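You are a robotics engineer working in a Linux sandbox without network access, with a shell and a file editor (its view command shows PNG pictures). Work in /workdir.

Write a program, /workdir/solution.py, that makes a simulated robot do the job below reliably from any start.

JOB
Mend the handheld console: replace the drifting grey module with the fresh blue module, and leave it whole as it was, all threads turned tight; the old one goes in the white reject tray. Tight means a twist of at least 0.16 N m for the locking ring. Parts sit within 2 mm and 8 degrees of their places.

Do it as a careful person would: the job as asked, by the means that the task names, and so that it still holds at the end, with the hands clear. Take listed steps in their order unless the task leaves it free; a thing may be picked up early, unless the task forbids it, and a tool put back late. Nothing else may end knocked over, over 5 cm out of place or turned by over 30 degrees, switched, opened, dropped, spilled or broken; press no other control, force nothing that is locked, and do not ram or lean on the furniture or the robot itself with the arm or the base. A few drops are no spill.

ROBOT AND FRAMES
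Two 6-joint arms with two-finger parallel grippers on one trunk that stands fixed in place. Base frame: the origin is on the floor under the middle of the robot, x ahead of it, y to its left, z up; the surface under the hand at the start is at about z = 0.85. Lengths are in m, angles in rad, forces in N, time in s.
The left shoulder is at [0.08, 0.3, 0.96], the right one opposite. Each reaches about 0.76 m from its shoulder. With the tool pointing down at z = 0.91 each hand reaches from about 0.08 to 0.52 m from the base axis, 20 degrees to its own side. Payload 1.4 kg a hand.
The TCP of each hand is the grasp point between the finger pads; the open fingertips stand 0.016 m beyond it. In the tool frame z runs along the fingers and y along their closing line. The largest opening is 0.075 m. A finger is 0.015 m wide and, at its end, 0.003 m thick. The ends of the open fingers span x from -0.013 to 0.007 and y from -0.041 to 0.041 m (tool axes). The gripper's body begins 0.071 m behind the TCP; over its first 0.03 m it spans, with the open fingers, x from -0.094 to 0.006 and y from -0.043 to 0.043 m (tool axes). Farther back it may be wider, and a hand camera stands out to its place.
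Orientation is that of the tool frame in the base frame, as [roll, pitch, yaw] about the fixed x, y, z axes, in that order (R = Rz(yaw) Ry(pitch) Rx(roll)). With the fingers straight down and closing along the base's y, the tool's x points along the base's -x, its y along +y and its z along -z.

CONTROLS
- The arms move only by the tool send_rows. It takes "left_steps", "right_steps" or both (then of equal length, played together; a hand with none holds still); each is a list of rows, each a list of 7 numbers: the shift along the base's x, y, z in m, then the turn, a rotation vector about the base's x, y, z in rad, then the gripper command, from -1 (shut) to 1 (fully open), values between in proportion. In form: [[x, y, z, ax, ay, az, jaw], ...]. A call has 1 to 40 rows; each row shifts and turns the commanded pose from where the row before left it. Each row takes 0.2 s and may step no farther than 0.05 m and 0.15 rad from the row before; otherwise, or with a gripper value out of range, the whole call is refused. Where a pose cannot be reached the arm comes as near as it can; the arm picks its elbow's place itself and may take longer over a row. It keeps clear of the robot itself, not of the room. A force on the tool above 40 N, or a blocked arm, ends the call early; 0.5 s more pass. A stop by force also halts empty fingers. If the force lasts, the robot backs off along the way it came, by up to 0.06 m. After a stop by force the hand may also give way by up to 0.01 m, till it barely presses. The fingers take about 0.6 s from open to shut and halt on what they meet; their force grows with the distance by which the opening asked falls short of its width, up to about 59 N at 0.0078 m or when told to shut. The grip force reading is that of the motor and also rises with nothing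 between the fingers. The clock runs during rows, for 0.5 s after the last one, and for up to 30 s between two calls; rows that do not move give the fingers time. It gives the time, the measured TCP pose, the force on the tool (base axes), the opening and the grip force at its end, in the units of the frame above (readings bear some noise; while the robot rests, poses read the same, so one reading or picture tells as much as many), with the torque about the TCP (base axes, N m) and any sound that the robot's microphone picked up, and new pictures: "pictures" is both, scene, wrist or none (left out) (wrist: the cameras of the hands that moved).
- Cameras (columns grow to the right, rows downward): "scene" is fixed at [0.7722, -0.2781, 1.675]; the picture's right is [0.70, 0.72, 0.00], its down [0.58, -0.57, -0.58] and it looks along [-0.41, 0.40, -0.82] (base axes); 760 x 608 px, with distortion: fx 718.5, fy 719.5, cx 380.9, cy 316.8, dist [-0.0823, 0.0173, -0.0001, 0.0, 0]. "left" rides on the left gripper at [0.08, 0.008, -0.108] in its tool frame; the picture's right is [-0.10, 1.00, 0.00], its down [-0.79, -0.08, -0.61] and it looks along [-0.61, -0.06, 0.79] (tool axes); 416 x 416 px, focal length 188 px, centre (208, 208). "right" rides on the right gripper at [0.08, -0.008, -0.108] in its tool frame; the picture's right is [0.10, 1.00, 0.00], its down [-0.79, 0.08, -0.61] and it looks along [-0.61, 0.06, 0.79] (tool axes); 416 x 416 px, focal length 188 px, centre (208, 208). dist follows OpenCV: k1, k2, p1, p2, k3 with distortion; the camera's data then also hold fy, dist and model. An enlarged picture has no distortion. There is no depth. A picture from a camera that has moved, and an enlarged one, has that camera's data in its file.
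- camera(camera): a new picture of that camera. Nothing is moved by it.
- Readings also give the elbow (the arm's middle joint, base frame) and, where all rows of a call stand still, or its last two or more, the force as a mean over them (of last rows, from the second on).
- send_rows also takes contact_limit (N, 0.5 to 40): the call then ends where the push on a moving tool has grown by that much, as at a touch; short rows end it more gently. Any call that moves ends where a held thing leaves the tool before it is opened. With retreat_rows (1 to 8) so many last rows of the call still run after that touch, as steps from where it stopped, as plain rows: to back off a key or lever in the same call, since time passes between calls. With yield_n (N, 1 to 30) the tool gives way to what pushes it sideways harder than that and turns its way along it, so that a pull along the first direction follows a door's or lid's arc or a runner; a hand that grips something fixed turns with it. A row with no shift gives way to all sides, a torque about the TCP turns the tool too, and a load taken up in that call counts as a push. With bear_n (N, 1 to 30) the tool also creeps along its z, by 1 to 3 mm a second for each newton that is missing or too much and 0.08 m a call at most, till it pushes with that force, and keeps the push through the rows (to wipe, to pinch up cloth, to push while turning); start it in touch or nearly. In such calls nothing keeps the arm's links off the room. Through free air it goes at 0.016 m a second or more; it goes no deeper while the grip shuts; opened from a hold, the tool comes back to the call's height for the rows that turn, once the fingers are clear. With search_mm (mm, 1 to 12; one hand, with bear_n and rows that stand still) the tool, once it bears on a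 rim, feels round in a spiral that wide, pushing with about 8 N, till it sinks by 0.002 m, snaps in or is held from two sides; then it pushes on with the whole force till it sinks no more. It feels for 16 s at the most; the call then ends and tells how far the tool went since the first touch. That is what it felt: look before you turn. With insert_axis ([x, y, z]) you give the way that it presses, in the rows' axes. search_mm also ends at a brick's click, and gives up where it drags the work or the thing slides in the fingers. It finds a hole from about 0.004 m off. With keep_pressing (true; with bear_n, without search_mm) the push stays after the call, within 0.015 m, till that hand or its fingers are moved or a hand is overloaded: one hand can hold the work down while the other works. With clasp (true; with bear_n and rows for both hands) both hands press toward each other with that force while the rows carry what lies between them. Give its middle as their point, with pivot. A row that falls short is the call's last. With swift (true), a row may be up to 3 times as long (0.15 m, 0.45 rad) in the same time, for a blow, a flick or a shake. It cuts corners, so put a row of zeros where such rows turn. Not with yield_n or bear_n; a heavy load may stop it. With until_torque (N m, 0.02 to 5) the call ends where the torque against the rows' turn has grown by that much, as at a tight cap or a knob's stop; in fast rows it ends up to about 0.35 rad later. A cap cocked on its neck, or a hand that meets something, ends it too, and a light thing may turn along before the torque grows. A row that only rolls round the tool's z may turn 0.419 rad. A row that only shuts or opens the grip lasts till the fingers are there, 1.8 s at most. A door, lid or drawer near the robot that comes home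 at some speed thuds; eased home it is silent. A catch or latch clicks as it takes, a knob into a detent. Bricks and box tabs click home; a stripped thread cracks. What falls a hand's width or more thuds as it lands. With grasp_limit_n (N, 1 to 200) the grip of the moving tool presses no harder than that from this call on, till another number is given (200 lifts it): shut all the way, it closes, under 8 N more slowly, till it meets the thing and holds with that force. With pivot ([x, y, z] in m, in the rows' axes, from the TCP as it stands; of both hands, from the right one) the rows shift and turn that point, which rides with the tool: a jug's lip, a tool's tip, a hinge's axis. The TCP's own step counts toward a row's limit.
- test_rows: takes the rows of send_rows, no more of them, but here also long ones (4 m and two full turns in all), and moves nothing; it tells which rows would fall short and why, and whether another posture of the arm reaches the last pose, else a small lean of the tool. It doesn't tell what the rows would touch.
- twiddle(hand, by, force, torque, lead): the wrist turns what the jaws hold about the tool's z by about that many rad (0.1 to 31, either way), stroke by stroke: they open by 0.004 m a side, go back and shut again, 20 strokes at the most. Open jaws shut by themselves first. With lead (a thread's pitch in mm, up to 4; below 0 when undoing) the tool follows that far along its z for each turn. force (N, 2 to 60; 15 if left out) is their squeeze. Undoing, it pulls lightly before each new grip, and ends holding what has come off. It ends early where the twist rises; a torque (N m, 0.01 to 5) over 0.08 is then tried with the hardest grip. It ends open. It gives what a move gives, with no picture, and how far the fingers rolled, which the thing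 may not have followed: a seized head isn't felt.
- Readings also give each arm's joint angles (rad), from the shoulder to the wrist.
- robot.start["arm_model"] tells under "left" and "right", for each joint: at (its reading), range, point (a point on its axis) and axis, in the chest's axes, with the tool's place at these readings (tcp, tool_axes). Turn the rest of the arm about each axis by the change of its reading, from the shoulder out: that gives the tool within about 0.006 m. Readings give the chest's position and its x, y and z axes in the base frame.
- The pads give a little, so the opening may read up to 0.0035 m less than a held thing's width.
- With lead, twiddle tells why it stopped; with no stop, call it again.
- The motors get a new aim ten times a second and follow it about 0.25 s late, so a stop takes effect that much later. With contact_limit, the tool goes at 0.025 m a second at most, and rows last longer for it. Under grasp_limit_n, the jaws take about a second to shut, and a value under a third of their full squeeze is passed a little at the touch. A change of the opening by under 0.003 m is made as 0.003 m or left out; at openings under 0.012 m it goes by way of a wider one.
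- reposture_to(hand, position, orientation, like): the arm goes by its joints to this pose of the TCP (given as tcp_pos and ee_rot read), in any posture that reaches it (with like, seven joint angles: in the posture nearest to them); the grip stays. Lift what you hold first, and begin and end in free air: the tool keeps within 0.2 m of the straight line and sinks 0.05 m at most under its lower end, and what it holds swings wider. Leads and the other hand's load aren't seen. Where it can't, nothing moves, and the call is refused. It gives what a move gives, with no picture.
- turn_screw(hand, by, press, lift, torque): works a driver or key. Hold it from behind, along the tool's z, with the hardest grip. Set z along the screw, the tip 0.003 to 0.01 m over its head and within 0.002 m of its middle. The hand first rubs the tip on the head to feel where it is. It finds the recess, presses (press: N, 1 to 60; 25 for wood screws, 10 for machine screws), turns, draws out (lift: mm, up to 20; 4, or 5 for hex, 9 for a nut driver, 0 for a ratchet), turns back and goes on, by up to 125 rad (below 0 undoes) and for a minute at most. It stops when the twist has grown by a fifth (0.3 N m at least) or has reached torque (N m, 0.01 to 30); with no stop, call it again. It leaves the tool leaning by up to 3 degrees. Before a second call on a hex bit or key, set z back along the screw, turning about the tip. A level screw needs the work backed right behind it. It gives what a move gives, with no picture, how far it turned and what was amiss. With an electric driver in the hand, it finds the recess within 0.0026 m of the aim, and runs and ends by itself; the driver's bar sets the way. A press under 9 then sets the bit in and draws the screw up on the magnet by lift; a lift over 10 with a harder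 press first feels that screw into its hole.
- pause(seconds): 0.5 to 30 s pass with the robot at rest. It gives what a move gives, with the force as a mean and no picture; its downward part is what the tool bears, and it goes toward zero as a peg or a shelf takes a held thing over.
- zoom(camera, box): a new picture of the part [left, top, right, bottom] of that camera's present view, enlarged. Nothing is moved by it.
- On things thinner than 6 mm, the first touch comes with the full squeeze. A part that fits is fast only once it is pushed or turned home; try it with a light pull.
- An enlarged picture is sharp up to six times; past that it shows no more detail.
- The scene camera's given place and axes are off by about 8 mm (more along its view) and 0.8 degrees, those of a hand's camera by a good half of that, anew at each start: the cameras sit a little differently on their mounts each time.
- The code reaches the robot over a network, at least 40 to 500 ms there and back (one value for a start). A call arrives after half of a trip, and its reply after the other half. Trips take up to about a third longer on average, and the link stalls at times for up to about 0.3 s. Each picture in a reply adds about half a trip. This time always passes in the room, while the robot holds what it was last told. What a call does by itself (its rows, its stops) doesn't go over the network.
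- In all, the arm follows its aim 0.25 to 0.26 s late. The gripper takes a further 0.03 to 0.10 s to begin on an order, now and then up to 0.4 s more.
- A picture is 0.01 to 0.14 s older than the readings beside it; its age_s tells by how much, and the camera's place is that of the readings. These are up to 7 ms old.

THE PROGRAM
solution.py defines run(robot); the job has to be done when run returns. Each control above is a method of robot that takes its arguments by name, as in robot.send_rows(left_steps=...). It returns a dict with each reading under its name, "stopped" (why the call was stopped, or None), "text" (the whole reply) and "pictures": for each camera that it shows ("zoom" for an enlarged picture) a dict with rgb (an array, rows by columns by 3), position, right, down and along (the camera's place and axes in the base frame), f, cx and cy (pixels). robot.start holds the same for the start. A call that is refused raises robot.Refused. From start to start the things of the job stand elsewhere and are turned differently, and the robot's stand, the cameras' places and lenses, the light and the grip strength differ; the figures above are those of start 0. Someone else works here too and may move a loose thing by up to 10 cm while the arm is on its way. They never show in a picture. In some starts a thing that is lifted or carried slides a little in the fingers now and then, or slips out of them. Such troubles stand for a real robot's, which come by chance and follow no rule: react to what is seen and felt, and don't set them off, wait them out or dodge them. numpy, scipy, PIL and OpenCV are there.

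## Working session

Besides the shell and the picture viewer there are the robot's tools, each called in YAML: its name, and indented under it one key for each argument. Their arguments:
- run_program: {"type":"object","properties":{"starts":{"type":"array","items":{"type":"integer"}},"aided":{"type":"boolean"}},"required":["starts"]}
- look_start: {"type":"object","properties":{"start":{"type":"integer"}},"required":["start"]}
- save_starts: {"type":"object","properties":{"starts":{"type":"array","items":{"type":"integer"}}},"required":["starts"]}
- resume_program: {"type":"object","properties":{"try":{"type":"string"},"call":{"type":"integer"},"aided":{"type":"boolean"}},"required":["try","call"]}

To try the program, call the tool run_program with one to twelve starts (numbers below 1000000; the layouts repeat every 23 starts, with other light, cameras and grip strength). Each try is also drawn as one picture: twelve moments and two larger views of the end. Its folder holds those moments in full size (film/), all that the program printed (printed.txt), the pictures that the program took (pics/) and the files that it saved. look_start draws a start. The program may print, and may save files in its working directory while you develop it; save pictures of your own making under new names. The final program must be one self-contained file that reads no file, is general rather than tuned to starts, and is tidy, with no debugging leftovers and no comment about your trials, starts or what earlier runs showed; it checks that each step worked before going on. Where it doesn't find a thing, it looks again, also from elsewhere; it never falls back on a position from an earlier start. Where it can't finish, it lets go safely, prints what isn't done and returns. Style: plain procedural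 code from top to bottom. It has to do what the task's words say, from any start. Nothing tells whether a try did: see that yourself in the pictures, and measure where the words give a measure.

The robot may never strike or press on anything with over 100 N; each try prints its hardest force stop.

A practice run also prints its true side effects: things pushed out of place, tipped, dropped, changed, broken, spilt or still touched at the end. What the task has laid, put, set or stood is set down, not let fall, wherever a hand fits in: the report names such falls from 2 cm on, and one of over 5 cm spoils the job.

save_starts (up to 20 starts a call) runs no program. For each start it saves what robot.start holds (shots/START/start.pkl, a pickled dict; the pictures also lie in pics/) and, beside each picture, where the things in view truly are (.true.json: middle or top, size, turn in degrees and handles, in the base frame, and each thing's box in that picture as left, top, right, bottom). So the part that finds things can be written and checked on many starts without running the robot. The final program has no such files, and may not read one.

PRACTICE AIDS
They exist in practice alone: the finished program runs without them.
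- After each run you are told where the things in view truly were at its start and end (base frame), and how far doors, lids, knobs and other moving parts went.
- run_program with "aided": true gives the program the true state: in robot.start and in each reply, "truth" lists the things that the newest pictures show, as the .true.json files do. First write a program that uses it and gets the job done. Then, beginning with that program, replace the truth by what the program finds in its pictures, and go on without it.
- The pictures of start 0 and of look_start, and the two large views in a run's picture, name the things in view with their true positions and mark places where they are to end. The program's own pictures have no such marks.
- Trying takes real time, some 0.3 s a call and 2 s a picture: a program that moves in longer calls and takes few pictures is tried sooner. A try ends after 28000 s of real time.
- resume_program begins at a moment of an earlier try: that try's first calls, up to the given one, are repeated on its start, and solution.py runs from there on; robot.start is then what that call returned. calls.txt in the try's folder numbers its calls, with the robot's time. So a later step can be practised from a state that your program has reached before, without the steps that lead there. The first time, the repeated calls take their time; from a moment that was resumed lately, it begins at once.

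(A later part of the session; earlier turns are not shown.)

```bash
cd /workdir && ls dev dev/src && wc -l dev/src/*.py && cat dev/build.sh && cat dev/overlay.py
```

```text
dev:
a1.py
a3.py
a4.py
base0.py
base1.py
build.sh
cal1.py
cal10.py
cal11.py
cal12.py
cal2.pkl
cal2.py
cal3.py
cal4.py
cal5.py
cal6.py
cal7.py
cal8.pkl
cal8.py
cal9.py
e1.py
e2.py
e3.py
e4.py
e5.py
e6.py
fit.py
fm.py
kin.py
lab.py
mont.py
mounts.pkl
ortho.py
overlay.py
plot.py
r1.py
src
src_v1
tab.py
vis0.py
x1.py
x10.py
x11.py
x12.py
x13.py
x14.py
x2.py
x2_head.txt
x3.py
x4.py
x5.py
x6.py
x7.py
x8.py
x9.py
xlib.py

dev/src:
10_geom.py
20_solids.py
25_parts.py
30_fit.py
40_arm.py
50_look.py
60_handle.py
70_parts.py
80_run.py
   69 dev/src/10_geom.py
   38 dev/src/20_solids.py
   51 dev/src/25_parts.py
  217 dev/src/30_fit.py
  224 dev/src/40_arm.py
  234 dev/src/50_look.py
  236 dev/src/60_handle.py
  176 dev/src/70_parts.py
   45 dev/src/80_run.py
 1290 total
#!/bin/bash
# usage: build.sh [experiment.py]   (none: final program)
cd /workdir
if [ -z "$1" ]; then cat dev/src/*.py > solution.py; else cat dev/src/*.py dev/overlay.py "$@" > solution.py; fi
python3 -m py_compile solution.py && wc -l solution.py
# ======== development overlay ========
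import pickle, os, time, sys
np.set_printoptions(precision=4, suppress=True, linewidth=200)
DEV = {"calls": 0, "n": 0, "truth": {}, "t0": time.time(), "clock": 0}
LOGF = open("log.txt", "w")
def log(*a):
    print("[%d %.0f]" % (DEV["calls"], DEV["clock"]), *a, file=LOGF, flush=True)
def pstr(T):
    return "(%.1f %.1f %.1f | %.1f %.1f %.1f)" % (*(T[:3, 3] * 1e3), *(Rotation.from_matrix(T[:3, :3]).as_euler("xyz", degrees=True)))
def gstr(g): return "(%.1f %.1f %.1f | %.1f %.1f %.1f)" % (*(g[:3] * 1e3), *(g[3:] / DEG))
def truth_str(*keys):
    return "; ".join("%s %s y%s t%s%s" % (n, [round(v*1e3) for v in t["centre"]], t["yaw"], t["tilt"], "" if c == DEV["calls"] else "(old)") for n, (c, t) in DEV["truth"].items() if any(k in n for k in keys))
class Spy:
    def __init__(self, robot): self.robot, self.start, self.Refused = robot, robot.start, robot.Refused
    def __getattr__(self, name):
        def call(**kw):
            DEV["calls"] += 1
            r = getattr(self.robot, name)(**kw)
            DEV["last"] = r; DEV["clock"] = r.get("clock", DEV["clock"])
            for t in r.get("truth", []) if r.get("pictures") else []:
                if "centre" in t and "tilt" in t: DEV["truth"][t["name"]] = (DEV["calls"], t)
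            if name == "send_rows":
                extra = " | ".join(l for l in r["text"].split("\n") if not l.startswith(("clock", "left_", "right_", "chest", "left joints", "right joints")))
                if extra or r["stopped"]: log("   >>", r["stopped"], extra[:300])
            return r
        return call
def draw(pic, T, shape, others=()):
    im = np.ascontiguousarray(np.clip(pic["smooth"][:, :, ::-1], 0, 255).astype(np.uint8))
    e = find_edges(pic, T, shape, others, 2.0)
    if len(e):
        for a, row in zip(project(pic, apply(T, edge_points(shape, e))), e):
            ok = row[8] > 0.3 and abs((row[4:6] - a) @ row[6:8]) < 1.5
            cv2.circle(im, tuple(np.round(a * 16 - 8).astype(int).tolist()), 12, (0, 255, 0) if ok else (255, 0, 255), -1, cv2.LINE_AA, 4)
    return im
def shape_name(shape):
    for k, v in list(SHAPES.items()) + [(k, v) for k, v in globals().items() if isinstance(v, list) and k.isupper()]:
        if v is shape: return k.replace(" ", "")
    return "shape%d" % len(shape)
def note_fit(kind, pic, shape, T, q, others, guess):
    DEV["n"] += 1; os.makedirs("fits", exist_ok=True); nm = shape_name(shape)
    im = draw(pic, T, shape, others); cv2.putText(im, "%d c%d %s %.2f" % (DEV["n"], DEV["calls"], nm, q), (4, 16), 0, 0.55, (0, 255, 255), 1, cv2.LINE_AA)
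    cv2.imwrite("fits/%03d.jpg" % DEV["n"], im, [1, 88])
    pickle.dump(dict(pic={k: (pic[k].astype(np.float16) if k == "smooth" else pic[k]) for k in ("smooth", "pose", "f", "centre")}, shape=nm, T=T, q=q, others=others, guess=guess), open("fits/%03d.pkl" % DEV["n"], "wb")) if DEV.get("keep") else 0
    log("  %s#%d %s q=%.2f %s d%s" % (kind, DEV["n"], nm, q, pstr(T), gstr(gap(guess, T))))
_fit, _recognise = fit, recognise
def fit(pictures, shape, guess, spread, others=(), *a, **k):
    out = _fit(pictures, shape, guess, spread, others, *a, **k)
    if not DEV.get("inner"): note_fit("fit", pictures[-1], shape, out[0], out[1], others, guess)
    return out
def recognise(picture, shape, guesses, spread, others=(), *a, **k):
    DEV["inner"] = True
    out = _recognise(picture, shape, guesses, spread, others, *a, **k)
    DEV["inner"] = False
    note_fit("rec", picture, shape, out[0], out[1], others, guesses[0])
    return out
_move = move
def move(arm, *poses, **k):
    _move(arm, *poses, **k)
    log("move", arm["name"][0], "within" if k.get("within") else "", (apply(poses[-1], PAD) * 1e3).round(), "err", gstr(gap(poses[-1], tool(arm))), "w", arm["width"])
def checkpoint(name, arms, **more):
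    pickle.dump(dict(arms=[{k: v for k, v in a.items() if k != "robot"} for a in arms], calls=DEV["calls"], world={k: globals()[k] for k in STATE}, **more), open("cp_%s.pkl" % name, "wb"))
    log("CHECKPOINT", name, DEV["calls"])
def restore(robot, run, name):
    d = pickle.load(open("/workdir/runs/%s/cp_%s.pkl" % (run, name), "rb"))
    for a in d["arms"]: a["robot"] = robot
    for k, v in d["world"].items(): globals()[k].clear(); globals()[k].update(v)
    DEV["calls"] = d["calls"]
    return d["arms"]
def save_pic(name, pic):
    pickle.dump({k: pic[k] for k in ("smooth", "pose", "f", "centre")}, open(name + ".pkl", "wb"))
```

```bash
cd /workdir && cat dev/src/0*.py dev/src/10_geom.py dev/src/20_solids.py dev/src/25_parts.py 2>/dev/null
```

```text
import cv2
import numpy as np
from scipy.ndimage import map_coordinates
from scipy.optimize import least_squares
from scipy.spatial import ConvexHull
from scipy.spatial.transform import Rotation

MM = 0.001
DEG = np.pi / 180
UP = np.array([0.0, 0.0, 1.0])
inv = np.linalg.inv
norm = np.linalg.norm


# ---------------------------------------------------------------- poses (4 x 4 matrices)

def rotmat(vector):
    return cv2.Rodrigues(np.array(vector, float))[0]


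def rotvec(matrix):
    return Rotation.from_matrix(matrix[:3, :3]).as_rotvec()


def frame(place=(0, 0, 0), turn=(0, 0, 0)):
    pose = np.eye(4)
    pose[:3, :3] = turn if np.ndim(turn) == 2 else rotmat(turn)
    pose[:3, 3] = place
    return pose


def apply(pose, points):
    return np.asarray(points) @ pose[:3, :3].T + pose[:3, 3]


def nudge(pose, step):
    """The pose shifted by step[:3] and turned about its own origin by step[3:], in outer axes."""
    return frame(pose[:3, 3] + step[:3], rotmat(step[3:]) @ pose[:3, :3])


def gap(pose, goal):
    """The step that nudges pose onto goal."""
    return np.r_[goal[:3, 3] - pose[:3, 3], rotvec(goal[:3, :3] @ pose[:3, :3].T)]


def shifted(pose, shift):
    return frame(pose[:3, 3] + shift, pose[:3, :3])


def above(pose, height):
    return shifted(pose, UP * height)


def wrap(angle):
    return (angle + np.pi) % (2 * np.pi) - np.pi


def yaw_of(pose):
    return np.arctan2(pose[1, 0] - pose[0, 1], pose[0, 0] + pose[1, 1])


def tilt_of(pose):
    return np.arccos(np.clip(pose[2, 2], -1, 1))


def upright(pose, z=None):
    return frame([pose[0, 3], pose[1, 3], pose[2, 3] if z is None else z], UP * yaw_of(pose))


# ---------------------------------------------------------------- shapes: convex solids, in mm

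def rect(x0, x1, y0, y1):
    return [(x0, y0), (x1, y0), (x1, y1), (x0, y1)]


def circle(radius, x=0.0, y=0.0, count=36):
    angles = np.arange(count) * 2 * np.pi / count
    return np.c_[x + radius * np.cos(angles), y + radius * np.sin(angles)]


def grip_outline(x, half, y0, y1, radius):
    """The outline of the console's grip: square on the screen's side, rounded on the other."""
    angles = np.linspace(0, np.pi / 2, 6)
    arc = np.c_[half - radius + radius * np.cos(angles), y1 - radius + radius * np.sin(angles)]
    return np.vstack([[(-half, y0), (half, y0)], arc, arc[::-1] * [-1, 1]]) + [x, 0]


def hull(colour, points):
    points = np.asarray(points, float) * MM
    planes = np.unique(ConvexHull(points).equations.round(7), axis=0)
    return {"colour": colour, "points": points, "planes": planes}


def solid(colour, *levels):
    """The hull of outlines, each followed by the heights at which it lies."""
    return hull(colour, [(x, y, z) for outline, *heights in levels for z in heights for x, y in outline])


def placed(pose, shape, colour=None):
    result = []
    for piece in shape:
        normals = piece["planes"][:, :3] @ pose[:3, :3].T
        result.append({"colour": colour or piece["colour"], "points": apply(pose, piece["points"]),
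                       "planes": np.c_[normals, piece["planes"][:, 3] - normals @ pose[:3, 3]]})
    return result


# Each part has its origin at the middle of its underside, on the axis of the stick. Its axes are those of the
# console: x away from the player, y toward the grip with the drifting stick, z up.

def module_shape(plastic):
    plate = [(-10.35, -12.85), (4.45, -12.85), (10.35, -6.95), (10.35, 10.85), (-10.35, 10.85)]
    return [solid(plastic, (plate, 0, 3.15)),
            solid("grey", (rect(-6.5, 6.5, -6.5, 6.5), 3.15, 13.9)),
            solid(plastic, (rect(-4.5, 4.5, 6.5, 9.2), 3.85, 11.15), (rect(-2.2, 2.2, 6.5, 9.2), 13.4)),
            solid(plastic, (rect(6.5, 9.2, -4.5, 4.5), 3.85, 11.15), (rect(6.5, 9.2, -2.2, 2.2), 13.4)),
            solid("metal", (rect(-4, 4, -11.45, -6.5), 3.15, 5.15)),
            solid("metal", (rect(-3.25, 3.25, -11.25, -6.5), 5.15, 8.4)),
            solid("grey", (circle(1.73, count=16), 13.9, 21), (circle(1.05, count=16), 21.7)),
            solid("dark", (circle(4.6, count=24), 13.9, 13.95))]


HUES = ("orange", "gold", "green", "blue", "white")
CAP, COVER, RING, OLD, NEW = "thumb cap", "grip cover", "locking ring", "grey module", "blue module"
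SHAPES = {
    CAP: [solid("dark", (circle(9.8), 13.7, 17.1), (circle(8.95), 17.5)), solid("dark", (circle(4.4), 0, 13.7))],
    COVER: [solid("orange", (grip_outline(-12, 50, -26.66, 27, 17.6), 0, 19.3),
                  (grip_outline(-12, 49, -25.66, 26, 16.6), 20.3)),
            solid("dark", (rect(-49.6, -26.4, -3.6, 3.6), 20.3, 21.9)),
            solid("dark", (rect(-41.6, -34.4, -11.6, 11.6), 20.3, 21.9)),
            solid("white", (rect(13.8, 32.1, -21.1, 13.1), 20.3, 20.35)),
            solid("mask", (circle(8.5, count=12), 20.3, 20.35))],
    RING: [solid("gold", (circle(22.35), 0, 13.4), (circle(21.55), 15.7)), solid("dark", (circle(6.45), 15.7, 15.75))],
    OLD: module_shape("pale"),
    NEW: module_shape("blue"),
}
SEATS = {name: frame([0, 0, 14.3 * MM if name == CAP else 0]) for name in SHAPES}
POCKET = [(-10.75, -13.25), (4.7, -13.25), (10.75, -7.2), (10.75, 11.25), (-10.75, 11.25)]
SCREEN = [solid("metal", (rect(-62, 38, -155, -27), -14, 3))]
SOCKET = SCREEN + [solid("green", (grip_outline(-12.2, 44.75, -21.7, 21.7, 11.5), -0.05, 0)),
                   solid("metal", (circle(19.15), 0, 4.85)),
                   solid("mask", (POCKET, 4.85, 4.9)),
                   solid("metal", (rect(32.35, 36, -24, 7), 0, 3.6)),
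                   solid("metal", (rect(-60, -56.45, -24, 7), 0, 3.6)),
                   solid("metal", (rect(-42, -26, 21.55, 25), 0, 3.6))]
LEFT_GRIP = (SCREEN + SHAPES[COVER][:-1] + placed(SEATS[CAP], SHAPES[CAP])
             + [solid("dark", (circle(7.4), 20.3, 20.35))])
RIGHT_STICK = frame([0, -182 * MM, 0])
RIGHT_GRIP = placed(inv(RIGHT_STICK), SCREEN) + [
    solid("orange", (grip_outline(-12, 50, -26.8, 27, 17.6) * [1, -1], -1.2, 18.5),
          (grip_outline(-12, 48.2, -25, 25.2, 15.8) * [1, -1], 20.3)),
    solid("dark", (circle(9.85), 27.6, 30.9)),
    solid("dark", (circle(6.8, count=24), 20.3), (circle(4.4, count=24), 27.6)),
    *(solid("dark", (circle(4.5, x + row, y, 16), 20.3, 21.9))
      for x, y in ((-46, 13), (-43, 0), (-38, -13)) for row in (0, 14))]
FINGER = [hull("mask", [(x, y, z) for x0, x1, thickness, z in levels for x in (x0, x1) for y in (-0.5, thickness)])
          for levels in ([(-9, 5, 4, 17), (-26, 6, 8, -6)], [(-26, 6, 8, -6), (-34, 9, 21, -40)])]
```

```bash
cd /workdir && cat dev/src/30_fit.py dev/src/40_arm.py
```

```text
# ---------------------------------------------------------------- fitting shapes to pictures

def colour_map(picture, colour):
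    """How much each pixel looks like the colour: about 1 for yes and 0 for no."""
    if colour not in picture:
        red, green, blue = np.moveaxis(picture["smooth"], 2, 0)
        total = red + green + blue + 40
        if colour == "orange":
            value = (red - blue) / total * 3.2 - 0.25
        elif colour == "gold":
            value = (np.minimum(red, 1.3 * green) - blue) / total * 3.0 - 0.2
        elif colour == "green":
            value = (green - np.maximum(red, 0.8 * blue)) / total * 5.0
        elif colour == "blue":
            value = (blue - np.maximum(red, 0.8 * green)) / total * 4.0
        elif colour == "white":
            value = np.minimum(blue, red) / 170
        else:
            value = np.zeros_like(red)
        picture[colour] = np.clip(value, -0.1, 1.2)
    return picture[colour]


def project(picture, points):
    local = apply(inv(picture["pose"]), points)
    return local[..., :2] / np.maximum(local[..., 2:], 0.01) * picture["f"] + picture["centre"]


def rays(picture, pixels):
    """Directions through pixels, scaled to unit depth."""
    flat = (np.asarray(pixels) - picture["centre"]) / picture["f"]
    return np.concatenate([flat, np.ones_like(flat[..., :1])], -1) @ picture["pose"][:3, :3].T


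def on_level(picture, pixel, z):
    ray = rays(picture, pixel)
    return picture["pose"][:3, 3] + ray * (z - picture["pose"][2, 3]) / min(ray[2], -1e-3)


def first_hit(picture, pixels, scene):
    """For each pixel, the number of the nearest solid (-1 for none) and its depth."""
    origin, directions = picture["pose"][:3, 3], rays(picture, pixels)
    which, depth = np.full(len(pixels), -1), np.full(len(pixels), np.inf)
    for number, piece in enumerate(scene):
        rate = directions @ piece["planes"][:, :3].T + 1e-12
        reach = -(piece["planes"][:, :3] @ origin + piece["planes"][:, 3]) / rate
        enter, leave = np.where(rate < 0, reach, 0).max(1), np.where(rate > 0, reach, np.inf).min(1)
        hit = (enter < leave) & (enter > 0) & (enter < depth)
        which[hit], depth[hit] = number, enter[hit]
    return which, depth


def outline_samples(picture, piece):
    """Evenly spaced places on a solid's outline: the two corners, the share between them, pixel and normal."""
    corners = project(picture, piece["points"])
    first = cv2.convexHull(corners.astype(np.float32), returnPoints=False)[:, 0]
    second = np.roll(first, -1)
    sides = corners[second] - corners[first]
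    lengths = norm(sides, axis=1) + 1e-9
    ends = np.r_[0, np.cumsum(lengths)]
    at = np.arange(2.0, ends[-1], max(4.0, ends[-1] / 400))
    side = np.searchsorted(ends, at, "right") - 1
    share = (at - ends[side]) / lengths[side]
    pixels = corners[first[side]] + sides[side] * share[:, None]
    normals = sides[side][:, ::-1] * [1, -1] / lengths[side, None]
    depth = np.maximum(apply(inv(picture["pose"]), piece["points"])[:, 2], 0.01)
    near, far = depth[first[side]], depth[second[side]]
    share = share * near / (share * near + (1 - share) * far)
    inside = ((pixels > 3) & (pixels < np.array(picture["smooth"].shape[1::-1]) - 3)).all(1)
    inside &= np.minimum(near, far) > 0.01
    return first[side][inside], second[side][inside], share[inside], pixels[inside], normals[inside]


def sample(image, pixels):
    return map_coordinates(image, [pixels[..., 1] - 0.5, pixels[..., 0] - 0.5], order=1, mode="nearest")


def nearest_edge(picture, pixels, normals, inner, outer, reach):
    """Along each normal, the offset and the strength of the best step from colour inner to colour outer."""
    offsets = np.arange(-np.ceil(reach) - 3, np.ceil(reach) + 3.1, 0.5)
    along = normals[:, ::-1] * [-1, 1]
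    grid = (pixels[:, None, None] + offsets[:, None, None] * normals[:, None, None]
            + np.array([-1.5, 0, 1.5])[:, None] * along[:, None, None])
    rgb = np.stack([sample(picture["smooth"][..., c], grid).mean(2) for c in range(3)], -1)
    if inner in HUES or outer in HUES:
        profile = sample(colour_map(picture, inner) - colour_map(picture, outer), grid).mean(2)
        step = profile[:, 3:-7] - profile[:, 7:-3]
    else:
        step = norm(rgb[:, 3:-7] - rgb[:, 7:-3], axis=2) / (rgb[:, 5:-5].mean(2) + 40)
    peak = (step[:, 1:-1] >= step[:, :-2]) & (step[:, 1:-1] > step[:, 2:])
    worth = peak * np.clip(step[:, 1:-1], 0, 0.4) * np.exp(-0.7 * (offsets[6:-6] / reach) ** 2)
    rows, best = np.arange(len(pixels)), worth.argmax(1)
    window = rgb[rows[:, None], best[:, None] + np.arange(1, 12)]
    change = window[:, 0] - window[:, -1]
    share = np.einsum("nkc,nc->nk", window - window[:, -1:], change) / ((change ** 2).sum(1)[:, None] + 1e-6)
    offset = offsets[best + 6] + np.clip(0.5 * np.clip(share, 0, 1).sum(1) - 2.75, -1.5, 1.5)
    return offset, np.where(worth.max(1) > 0, step[rows, best + 1], 0)


def visible_outlines(picture, pose, shape, others):
    """The outlines of the shape's solids that the camera sees, grouped by the colours on their two sides. Each
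    row of a group holds: solid, two corners, the share between them, pixel (2) and normal (2)."""
    scene = placed(pose, shape) + list(others)
    colours = np.array([piece["colour"] for piece in scene] + ["plain"])
    groups = []
    for number, piece in enumerate(scene[:len(shape)]):
        if piece["colour"] == "mask":
            continue
        first, second, share, pixels, normals = outline_samples(picture, piece)
        points = piece["points"][first] * (1 - share[:, None]) + piece["points"][second] * share[:, None]
        depth = apply(inv(picture["pose"]), points)[:, 2]
        front, _ = first_hit(picture, pixels - normals, scene)
        behind, behind_depth = first_hit(picture, pixels + 1.5 * normals, scene)
        seen = (front == number) & (behind_depth > depth - 0.5 * MM - 4 * depth / picture["f"])
        rows = np.c_[np.full(len(first), number), first, second, share, pixels, normals]
        for outer in sorted(set(colours[behind[seen]]) - {piece["colour"], "mask"}):
            if piece["colour"] != "metal" or outer in HUES:
                groups.append((piece["colour"], outer, rows[seen & (colours[behind] == outer)]))
    return groups


def find_edges(picture, pose, shape, others, reach):
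    """The rows of the visible outlines, with the pixel of the edge found and how far it can be trusted."""
    found = [np.zeros((0, 9))]
    for inner, outer, rows in visible_outlines(picture, pose, shape, others):
        offset, strength = nearest_edge(picture, rows[:, 4:6], rows[:, 6:8], inner, outer, reach)
        rows[:, 4:6] += offset[:, None] * rows[:, 6:8]
        found.append(np.c_[rows, np.clip((strength - 0.04) / 0.1, 0, 1)])
    return np.vstack(found)


def edge_points(shape, edges):
    start = np.cumsum([0] + [len(piece["points"]) for piece in shape])[edges[:, 0].astype(int)]
    points = np.vstack([piece["points"] for piece in shape])
    return (points[start + edges[:, 1].astype(int)] * (1 - edges[:, 3:4])
            + points[start + edges[:, 2].astype(int)] * edges[:, 3:4])


def fit(pictures, shape, guess, spread, others=(), reach=4 * MM, prior=None):
    """Refine a pose, known to within spread (three shifts, three turns), until the shape's outlines lie on the
    pictures' edges. Gives the pose, the share of the outline that matches and the information matrix."""
    pose, prior = guess, guess if prior is None else prior
    stiffness = np.diag(1 / np.asarray(spread, float) ** 2)
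    scales = [p["f"] / norm(guess[:3, 3] - p["pose"][:3, 3]) for p in pictures]
    for stage in (1, 0.7, 0.45, 0.25, 0.12, 0, 0):
        widths = [max(stage * reach * scale, 2.0) for scale in scales]
        edges = [find_edges(p, pose, shape, others, width) for p, width in zip(pictures, widths)]
        if sum(map(len, edges)) < 12:
            return guess, 0.0, np.zeros((6, 6))
        for strictness in (0.7, 0.5, 0.35):
            information, pull, matches = np.zeros((6, 6)), np.zeros(6), []
            for picture, rows, width in zip(pictures, edges, widths):
                points = apply(pose, edge_points(shape, rows))
                local = apply(inv(picture["pose"]), points)
                normals = rows[:, 6:8]
                miss = ((rows[:, 4:6] - project(picture, points)) * normals).sum(1)
                slope = np.c_[normals, -(local[:, :2] * normals).sum(1) / local[:, 2]] * picture["f"] / local[:, 2:]
                slope = slope @ picture["pose"][:3, :3].T
                slope = np.c_[slope, np.cross(points - pose[:3, 3], slope)]
                soft = max(strictness * width, 1.0)
                weight = rows[:, 8] / (1 + (miss / soft) ** 2) ** 2 / (2 * soft) ** 2
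                information += (slope.T * weight) @ slope
                pull += slope.T @ (weight * miss)
                matches.append((rows[:, 8] > 0.3) & (np.abs(miss) < 1.5))
            pose = nudge(pose, np.linalg.solve(information + stiffness, pull + stiffness @ gap(pose, prior)))
    return pose, np.concatenate(matches).mean(), information


def edge_map(picture, inner, outer, octant):
    """How much each pixel looks like an edge from colour inner to colour outer that faces the given way."""
    key = (inner, outer, octant) if inner in HUES or outer in HUES else ("any", octant % 8)
    if key not in picture:
        x, y = np.cos(octant * np.pi / 8), np.sin(octant * np.pi / 8)
        image = picture["smooth"] if key[0] == "any" else colour_map(picture, outer) - colour_map(picture, inner)
        slope_x, slope_y = (cv2.Sobel(image, cv2.CV_32F, i, 1 - i) / 4 for i in (1, 0))
        across, along = x * slope_x + y * slope_y, x * slope_y - y * slope_x
        if key[0] == "any":
            step = (norm(across, axis=2) - norm(along, axis=2)) / (image.mean(2) + 40)
        else:
            step = across - np.abs(along)
        value = step / (np.abs(step) + 0.15) * (step > 0.02)
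        picture[key] = cv2.GaussianBlur(value.astype(np.float32), (0, 0), 0.7)
    return picture[key]


def slide(picture, pose, shape, others, span):
    """Shift a pose across the picture, by up to span, to where its outlines match best. Gives score and pose."""
    origin = project(picture, pose[:3, 3])
    pad = int(span * picture["f"] / norm(pose[:3, 3] - picture["pose"][:3, 3])) + 1
    height, width = picture["smooth"].shape[:2]
    total, count = np.zeros((2 * pad + 1, 2 * pad + 1), np.float32), 8
    for inner, outer, rows in visible_outlines(picture, pose, shape, others):
        octants = np.round(np.arctan2(rows[:, 7], rows[:, 6]) * 8 / np.pi).astype(int) % 16
        for (x, y), octant in zip(rows[:, 4:6].astype(int), octants):
            left, right, top, low = max(x - pad, 0), min(x + pad + 1, width), max(y - pad, 0), min(y + pad + 1, height)
            total[top - y + pad:low - y + pad, left - x + pad:right - x + pad] += edge_map(
                picture, inner, outer, octant)[top:low, left:right]
        count += len(rows)
    row, column = np.unravel_index(total.argmax(), total.shape)
    place = on_level(picture, origin + [column - pad, row - pad], pose[2, 3])
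    return total.max() / count, frame(place, pose[:3, :3])


def recognise(picture, shape, guesses, spread, others=(), span=15 * MM):
    """The best fit of a shape from several rough poses. Gives the pose and the share of outline that matches."""
    size = np.ptp(np.vstack([piece["points"] for piece in shape if piece["colour"] != "mask"]), axis=0).max()
    ratio = min(1.0, 64 * norm(guesses[0][:3, 3] - picture["pose"][:3, 3]) / (min(size, 0.06) * picture["f"]))
    small = {"smooth": cv2.resize(picture["smooth"], None, fx=ratio, fy=ratio, interpolation=cv2.INTER_AREA),
             "pose": picture["pose"], "f": picture["f"] * ratio, "centre": picture["centre"] * ratio}
    ranked = sorted((slide(small, guess, shape, others, span) for guess in guesses), key=lambda x: -x[0])
    fits = []
    for _, pose in ranked[:4]:
        pose = slide(small, pose, shape, others, size / 8)[1]
        fits.append(fit([picture], shape, pose, spread, others, reach=min(size / 12, 5 * MM))[:2])
    return max(fits, key=lambda x: x[1])


# ---------------------------------------------------------------- the arms

JOINTS = [0, 1, 3, 4, 5, 6]
STIFFNESS = np.array([80.0, 80.0, 80.0, 10.0, 10.0, 10.0])        # N m per rad
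FRICTION = np.array([0.005, 0.016, 0.011, 0.007, 0.008, 0.008])   # rad by which a joint trails its aim
PAD = np.array([-2.0, 0.0, 10.0]) * MM                            # where the fingers hold things, in tool axes
WIDEST = 0.075

arms = {}


class Trouble(Exception):
    """A step did not work."""


def new_arm(robot, name):
    model = robot.start["arm_model"][name]
    axes = np.array(model["axis"])[JOINTS]
    arm = {"robot": robot, "name": name, "axes": axes / norm(axes, axis=1, keepdims=True),
           "points": np.array(model["point"])[JOINTS], "at": np.array(model["at"])[JOINTS],
           "range": np.array(model["range"])[JOINTS].T, "tool": frame(model["tcp"], squared(model["tool_axes"])),
           "chest": frame(robot.start["chest position"], squared(robot.start["chest axes"])),
           "offsets": np.zeros(6), "shift": np.eye(4), "side": 1 if name == "left" else -1,
           "opening": WIDEST, "holds": None, "presses": False}
    take_reading(arm, robot.start)
    camera = robot.start["pictures"][name]
    arm["aim"] = arm["joints"]
    arm["lens"] = {"f": camera["f"], "centre": np.array([camera["cx"], camera["cy"]]), "size": camera["rgb"].shape[0]}
    arm["mount"] = arm["rated mount"] = inv(tool(arm)) @ camera_pose(camera)
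    return arm


def squared(axes):
    """The rotation nearest to these three axes."""
    left, _, right = np.linalg.svd(np.transpose(axes))
    return left @ right


def camera_pose(camera):
    return frame(camera["position"], squared([camera["right"], camera["down"], camera["along"]]))


def forward(arm, joints):
    """The tool's pose as it reads at these joint angles, and its Jacobian."""
    pose, axes, points = arm["chest"], [], []
    for axis, point, angle in zip(arm["axes"], arm["points"], joints - arm["at"]):
        axes.append(pose[:3, :3] @ axis)
        points.append(apply(pose, point))
        turn = rotmat(axis * angle)
        pose = pose @ frame(point - turn @ point, turn)
    pose = pose @ arm["tool"]
    return pose, np.vstack([np.cross(axes, pose[:3, 3] - points).T, np.transpose(axes)])


def backward(arm, goal, joints):
    """The joint angles near these at which the tool's pose reads as goal, or None."""
    for _ in range(30):
        pose, jacobian = forward(arm, joints)
        miss = gap(pose, goal)
        if np.abs(miss).max() < 1e-5:
            return joints
        step = np.linalg.solve(jacobian.T @ jacobian + 1e-6 * np.eye(6), jacobian.T @ miss)
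        joints = joints + step / max(1, np.abs(step).max() / 0.4)
    return None


def tool(arm, joints=None):
    """The tool's true pose, as far as the calibration knows it."""
    return arm["shift"] @ forward(arm, (arm["joints"] if joints is None else joints) + arm["offsets"])[0]


def joints_for(arm, pose, margin=0.05):
    """The joint readings at which the tool truly has this pose, or None where it is out of reach."""
    out = pose[:3, 3] - apply(arm["chest"], arm["points"][0])
    bearing, sign = np.arctan2(out[1], out[0]), arm["axes"][0, 2]
    seed = np.array([sign * bearing, 0.7, 1.0, 1.3, np.pi / 2, sign * wrap(bearing - heading(pose))])
    joints = backward(arm, inv(arm["shift"]) @ pose, seed)
    if joints is None:
        return None
    joints = joints - arm["offsets"]
    room = np.minimum(joints - arm["range"][0], arm["range"][1] - joints)
    return joints if room.min() > margin and room[2] > 0.3 else None


def hand_turn(yaw, lean, toward=None):
    """Fingers down, closing across the way yaw, and tipped by lean toward that way or another."""
    toward = yaw if toward is None else toward
    return rotmat(lean * np.array([np.sin(toward), -np.cos(toward), 0])) @ rotmat(UP * yaw) @ np.diag([-1, 1, -1])


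def heading(pose):
    return np.arctan2(-pose[0, 1], pose[1, 1])


def hand_at(point, turn):
    """The tool's pose with the finger pads at this point."""
    return frame(point - turn @ PAD, turn)


def pads(arm):
    return apply(tool(arm), PAD)


def carried(arm):
    """The pose of the part in the fingers."""
    return tool(arm) @ arm["load"]


def take_reading(arm, reply):
    side = arm["name"]
    pose = frame(reply[side + "_tcp_pos"], Rotation.from_euler("xyz", reply[side + "_ee_rot"]).as_matrix())
    arm["joints"] = backward(arm, pose, np.array(reply[side + "_joint angles"])[JOINTS])
    arm["width"] = reply[side + "_gripper_width"]
    arm["twist"] = reply[side + "_ft_torque"][2]
    arm["push"] = reply[side + "_ft_force"][2]


def play(arm, path, opening=None, **options):
    """Lead the arm's aim through a list of joint angles, one row each. A stop slackens both arms."""
    arm["opening"] = arm["opening"] if opening is None else min(opening, WIDEST)
    jaw = 2 * arm["opening"] / WIDEST - 1
    poses = [forward(arm, joints)[0] for joints in [arm["aim"], *path]]
    rows = []
    for step in map(gap, poses, poses[1:]):
        count = int(max(norm(step[:3]) / 0.045, norm(step[3:]) / 0.14)) + 1
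        rows += [[*map(float, step / count), float(jaw)]] * count
    arm["news"] = ""
    for start in range(0, len(rows), 40):
        reply = arm["robot"].send_rows(**{arm["name"] + "_steps": rows[start:start + 40]}, **options)
        for other in arms.values():
            if other["presses"] and reply[other["name"] + "_ft_force"][2] < 8:
                other["presses"], other["aim"] = False, other["joints"]
        take_reading(arm, reply)
        arm["news"] += reply["text"]
        if reply["stopped"] or "out of reach" in reply["text"]:
            arm["aim"] = arm["joints"]
            raise Trouble(reply["stopped"] or f"a pose was out of the {arm['name']} hand's reach")
    arm["aim"] = path[-1]


def line(arm, first, last, pace):
    """Joint angles from first to last, with the wrist turning evenly and the tool going straight."""
    start = forward(arm, first)[0]
    step = gap(start, forward(arm, last)[0])
    count = int(max(norm(step[:3]) / pace, norm(step[3:]) / min(8 * pace, 0.13))) + 1
    path = []
    for share in np.arange(1, count + 1) / count:
        joints = first + share * (last - first)
        for _ in range(3):
            pose, jacobian = forward(arm, joints)
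            joints[:3] += np.linalg.solve(jacobian[:3, :3], start[:3, 3] + share * step[:3] - pose[:3, 3])
        path.append(joints)
    return path


def reach(arm, pose):
    joints = joints_for(arm, pose, margin=0.03)
    if joints is None:
        raise Trouble(f"the {arm['name']} hand cannot reach {np.round(pose[:3, 3], 3)}")
    return joints


def within_range(arm, joints):
    return np.clip(joints, arm["range"][0] + 0.03, arm["range"][1] - 0.03)


def raised(arm, joints, height):
    """The joint angles with the tool that much higher; at the wrist's limit the hand tips instead."""
    for _ in range(8):
        joints = within_range(arm, joints + np.linalg.solve(forward(arm, joints)[1], np.r_[UP * height / 8, 0, 0, 0]))
    return joints


def steer(arm, goals, pace, opening=None):
    """Lead the aim straight from one set of joint angles to the next, each joint ahead by as much as it trails."""
    path, last = [], arm["aim"]
    for goal in goals:
        for joints in line(arm, last, goal, pace):
            path.append(within_range(arm, joints + FRICTION * np.tanh((joints - last) / (0.1 * pace))))
            last = joints
    play(arm, path + [last], opening)


def lead(arm, *poses, pace=0.004, opening=None):
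    """Lead the aim through poses at which the hand may be touching something."""
    steer(arm, [reach(arm, pose) for pose in poses], pace, opening)


def settle(arm):
    """What the arm ends off its aim in free air is partly drift of the aim, and is allowed for."""
    arm["aim"] = arm["aim"] + 0.4 * (arm["joints"] - arm["aim"])


def move(arm, *poses, pace=0.025, opening=None):
    lead(arm, *poses, pace=pace, opening=opening)
    settle(arm)


def loaded(arm, joints, force):
    """The aim at which the finger pads, staying at these joint angles, press with this force."""
    pose, jacobian = forward(arm, joints)
    return within_range(arm, joints + jacobian.T @ np.r_[force, np.cross(pose[:3, :3] @ PAD, force)] / STIFFNESS)


def ramp(first, last, count):
    return list(np.linspace(first, last, count + 1)[1:])


def work(arm, stages):
    """Take the hand through stages of (pose, force, rows), so that at each pose it pushes with that force."""
    path, last, load = [], arm["joints"], arm["aim"] - arm["joints"]
    for pose, force, count in stages:
        joints = reach(arm, pose)
        aim = loaded(arm, joints, np.array(force, float))
        trail = FRICTION * np.tanh((joints - last) / 0.003)
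        path += [within_range(arm, step + trail) for step in ramp(last + load, aim, count)]
        last, load = joints, aim - joints
    play(arm, path + [last + load])


def set_fingers(arm, opening, **options):
    play(arm, [arm["aim"]] * 2, opening, **options)
```

```bash
cd /workdir && cat dev/src/50_look.py
```

```text
# ---------------------------------------------------------------- looking

TABLE = 0.85
BOARD = TABLE + 0.014
CLEAR = TABLE + 0.08
GRIP_TOP = frame([-12 * MM, 0, 20 * MM])
LOOKOUTS = [(0.40, 0.08), (0.42, 0.30), (0.52, 0.12), (0.40, -0.12), (0.52, -0.10), (0.52, 0.36), (0.40, -0.32),
            (0.32, 0.16), (0.32, -0.05)]
CALIBRATION_VIEWS = [(0, 20, 0), (-50, 28, -50), (0, 38, 0), (45, 30, 45), (0, 28, -50), (0, 28, 50),
                     (25, 42, 40), (-25, 42, -40), (-30, 32, 40), (60, 40, 45)]

places = {}     # the pose at which each thing was last seen; the console's is that of its socket
spots = {}      # where each part is to be laid aside
seated = set()  # the parts that are on the console
lost = set()    # the parts that have to be searched for


def as_picture(shot, pose):
    rgb, centre = shot["rgb"], np.array([shot["cx"], shot["cy"]])
    if "dist" in shot:
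        lens = [np.array([[shot["f"], 0, shot["cx"]], [0, fy, shot["cy"]], [0, 0, 1]])
                for fy in (shot["fy"], shot["f"])]
        rgb = cv2.undistort(rgb, lens[0], np.array(shot["dist"], float), None, lens[1])
    smooth = cv2.GaussianBlur(rgb.astype(np.float32), (0, 0), 0.7)
    return {"smooth": smooth, "pose": pose, "f": shot["f"], "centre": centre}


def overview():
    shot = arms["left"]["robot"].camera(camera="scene")["pictures"]["scene"]
    return as_picture(shot, camera_pose(shot))


def wide_view(arm):
    return as_picture(arm["robot"].camera(camera=arm["name"])["pictures"][arm["name"]], tool(arm) @ arm["mount"])


def close_up(arm, point, size):
    """An enlarged picture from the hand's camera that spans size about this point."""
    view = dict(arm["lens"], pose=tool(arm) @ arm["mount"])
    depth = max(apply(inv(view["pose"]), point)[2], 0.05)
    half = int(np.clip(size * view["f"] / depth / 2, view["size"] / 12 + 1, view["size"] / 2))
    x, y = map(int, np.clip(project(view, point), half, view["size"] - half))
    reply = arm["robot"].zoom(camera=arm["name"], box=[x - half, y - half, x + half, y + half])
    return as_picture(reply["pictures"]["zoom"], view["pose"])


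def fingers(arm):
    """The solids with which the hand hides things from its camera."""
    one = placed(frame([0, arm["width"] / 2, 0]), FINGER)
    return placed(tool(arm), one + placed(np.diag([1.0, -1, 1, 1]), one))


def patches(picture, mask, z):
    """The middle, the two sides and the outline in the picture of each patch of a mask, taken to lie at height z."""
    mask = cv2.morphologyEx(mask.astype(np.uint8), cv2.MORPH_CLOSE, np.ones((3, 3)))
    found = []
    for contour in cv2.findContours(mask, cv2.RETR_EXTERNAL, cv2.CHAIN_APPROX_SIMPLE)[0]:
        pixels = cv2.convexHull(contour)[:, 0]
        if len(pixels) > 2 and rays(picture, pixels)[:, 2].max() < -0.1:
            outline = np.float32([on_level(picture, pixel + 0.5, z)[:2] / MM for pixel in pixels])
            middle, sides, _ = cv2.minAreaRect(outline)
            found.append((np.r_[np.array(middle) * MM, z], np.sort(sides) * MM, pixels))
    return found


def travel(arm, goal, height=CLEAR, **options):
    """Go up to a height, over to the goal and down to it."""
    goals = [raised(arm, joints, height - tool(arm, joints)[2, 3]) for joints in (arm["joints"], reach(arm, goal))
             if tool(arm, joints)[2, 3] < height - 0.003]
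    steer(arm, goals + [reach(arm, goal)], 0.025, **options)
    settle(arm)


def other(arm):
    return arms["right" if arm["name"] == "left" else "left"]


def rest(arm):
    """Take the hand out of the way, to its own side."""
    if arm["presses"]:
        arm["presses"] = False
        play(arm, ramp(arm["aim"], arm["touch"], 8))
        move(arm, above(tool(arm), 0.02), pace=0.005)
    pose = hand_at(np.array([0.36, 0.32 * arm["side"], 0.96]), hand_turn(0, 20 * DEG))
    if norm(gap(tool(arm), pose)[:3]) > 0.02:
        travel(arm, pose)


def make_room(arm, point):
    """Send the other hand away if it is near this point."""
    if arm["side"] * (point[1] - pads(other(arm))[1]) < (0.16 if other(arm)["presses"] else 0.25):
        rest(other(arm))


def survey(arm, point):
    """A wide picture of the table about this point."""
    point = np.array(point[:2])
    make_room(arm, point)
    out = point - [0.08, 0.3 * arm["side"]]
    for back, lean in ((0.03, 22), (0.05, 26), (0.08, 30), (0.12, 34), (0.2, 40)):
        turn = hand_turn(np.arctan2(out[1], out[0]) / 2, lean * DEG)
        pose = hand_at(np.r_[point - back * out / norm(out), 0.985], turn)
        if joints_for(arm, pose) is not None:
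            travel(arm, pose, opening=WIDEST)
            break
    return wide_view(arm)


def surveys(first=()):
    """Wide pictures of one part of the table after another, each with the arm that took it."""
    for point in [*first, *LOOKOUTS]:
        arm = arms["left" if point[1] > 0 else "right"]
        yield arm, survey(arm, point)


# ---------------------------------------------------------------- finding the console and calibrating on it

def grips_in(picture):
    """The console's pose from its two orange grips, or None."""
    grips = [middle for middle, sides, _ in patches(picture, colour_map(picture, "orange") > 0.5, BOARD + 0.015)
             if 0.035 < sides[0] < 0.1 and 0.08 < sides[1] < 0.14]
    pairs = [(abs(norm(a - b) - 0.182), a, b) for a in grips for b in grips if a[1] > b[1]]
    if not pairs or min(pairs, key=lambda pair: pair[0])[0] > 0.03:
        return None
    _, left, right = min(pairs, key=lambda pair: pair[0])
    turn = UP * np.arctan2(right[0] - left[0], left[1] - right[1])
    return frame([*(left + right)[:2] / 2, BOARD], turn) @ frame([0.012, 0.091, 0])


def solve_calibration(arm, mount, views, guess):
    """Find the joints' offsets, the camera's mount and the grip's pose that explain the views best. Gives that
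    pose and by how far the worst view misses it."""
    doubt = np.r_[0.003, 0.015, 0.015, 0.03, 0.02, 0.06, [0.004] * 3, [0.006] * 3, 0.1, 0.1, 0.5]
    noise = np.array([0.0005, 0.0005, 0.0005, 0.005, 0.005, 0.003])

    def grip(unknowns):
        return nudge(guess, np.r_[unknowns[12:14], 0, 0, 0, unknowns[14]])

    def misses(unknowns):
        seen = [forward(arm, joints + unknowns[:6])[0] @ nudge(mount, unknowns[6:12]) @ pose for joints, pose in views]
        return np.array([gap(grip(unknowns) @ GRIP_TOP, pose @ GRIP_TOP) for pose in seen])

    best = least_squares(lambda x: np.r_[(misses(x) / noise).ravel(), x / doubt], np.zeros(15), x_scale=doubt).x
    arm["offsets"], arm["mount"] = best[:6], nudge(mount, best[6:12])
    return grip(best), norm(misses(best)[:, :3], axis=1).max()


def calibrate(arm, shape, grip):
    """Look at one grip of the console from several sides. Gives its pose as this arm then has it."""
    views, miss = [], 0
    for yaw, lean, toward in np.array(CALIBRATION_VIEWS) * DEG:
        spot = (grip @ GRIP_TOP)[:3, 3]
        pose = hand_at(spot + UP * 0.06, hand_turn(yaw, lean, toward))
        if len(views) == 6 or joints_for(arm, pose) is None:
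            continue
        move(arm, pose, opening=WIDEST)
        picture = close_up(arm, spot, 0.14 if views else 0.19)
        guesses = [nudge(grip, [0, 0, z, 0, 0, turn * DEG]) for z in (0, -0.008, 0.008) for turn in range(-9, 10, 3)]
        seen, quality = recognise(picture, shape, guesses, [0.01] * 3 + [0.05] * 3, fingers(arm), 0.04)
        if quality > 0.7:
            views.append((arm["joints"], inv(picture["pose"]) @ seen))
            grip, miss = solve_calibration(arm, arm["rated mount"], views, grip)
    if len(views) < 3 or miss > 0.003:
        raise Trouble("the console was not seen well enough")
    return grip


def find_console():
    left, right = arms["left"], arms["right"]
    for arm in (left, right):
        arm.update(offsets=np.zeros(6), shift=np.eye(4), mount=arm["rated mount"])
        rest(arm)
    hint = grips_in(overview())
    sightings = (grips_in(picture) for _, picture in surveys([] if hint is None else [hint[:3, 3] - [0, 0.07, 0]]))
    console = next((pose for pose in sightings if pose is not None), hint)
    if console is None:
        raise Trouble("the console was not found")
    rest(right)
    console = calibrate(left, LEFT_GRIP, console)
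    rest(left)
    right["shift"] = console @ RIGHT_STICK @ inv(calibrate(right, RIGHT_GRIP, console @ RIGHT_STICK))
    if norm(apply(right["shift"], pads(right)) - pads(right)) > 0.02:
        raise Trouble("the two hands do not agree on where the console is")
    places["console"] = console


def console_shape():
    if COVER in seated:
        return LEFT_GRIP if CAP in seated else SCREEN + SHAPES[COVER]
    return SOCKET + next((SHAPES[name] for name in (RING, OLD, NEW) if name in seated), [])


def look_at_console(arm):
    """See where the console is now, by the grip on this arm's side."""
    shape, end = (console_shape(), np.eye(4)) if arm["name"] == "left" else (RIGHT_GRIP, RIGHT_STICK)
    guess = places["console"] @ end
    hidden = fingers(arm) + (placed(carried(arm), SHAPES[arm["holds"]], "mask") if arm["holds"] else [])
    picture = close_up(arm, (guess @ GRIP_TOP)[:3, 3] - UP * 0.01, 0.14)
    spread = [0.003, 0.003, 0.001, 0.01, 0.01, 0.02]
    pose, quality, _ = fit([picture], shape, guess, spread, hidden, reach=3 * MM)
    if quality < 0.75:
        turned = [nudge(guess, np.r_[0, 0, 0, UP * turn * DEG]) for turn in range(-8, 9, 2)]
        pose, quality = recognise(picture, shape, turned, spread, hidden, 0.02)
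    if quality < 0.65:
        turned = [nudge(guess, np.r_[0, 0, 0, UP * turn * DEG]) for turn in range(-30, 31, 5)]
        pose, quality = recognise(wide_view(arm), shape, turned, spread, hidden, 0.12)
        if quality > 0.65:
            places["console"] = upright(pose, BOARD) @ inv(end)
        raise Trouble("the console was not where it had been")
    if arm["name"] == "left" or norm(gap(guess, pose)[:2]) > 0.006:
        places["console"] = upright(pose) @ inv(end)


def hold_console():
    """Press the console onto the table with the right hand's shut fingers on its screen."""
    right = arms["right"]
    if right["presses"]:
        return
    turns = [hand_turn(-10 * DEG, lean * DEG, 65 * DEG) for lean in (25, 29, 33, 37, 41)]
    spot = np.array([-7, -116, 9]) * MM
    turn = next((turn for turn in turns
                 if joints_for(right, hand_at(apply(places["console"], spot) + UP * 0.055, turn)) is not None), turns[-1])
    travel(right, hand_at(apply(places["console"], spot) + UP * 0.05, turn), opening=0)
    look_at_console(right)
    pose = hand_at(apply(places["console"], spot), turn)
    move(right, above(pose, 0.02))
    lead(right, above(pose, -0.002))
    right["touch"] = right["aim"]
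    play(right, ramp(right["aim"], loaded(right, right["aim"], -23 * UP), 8))
    right["presses"] = True
    if right["push"] < 12:
        raise Trouble("the console could not be held down")
```

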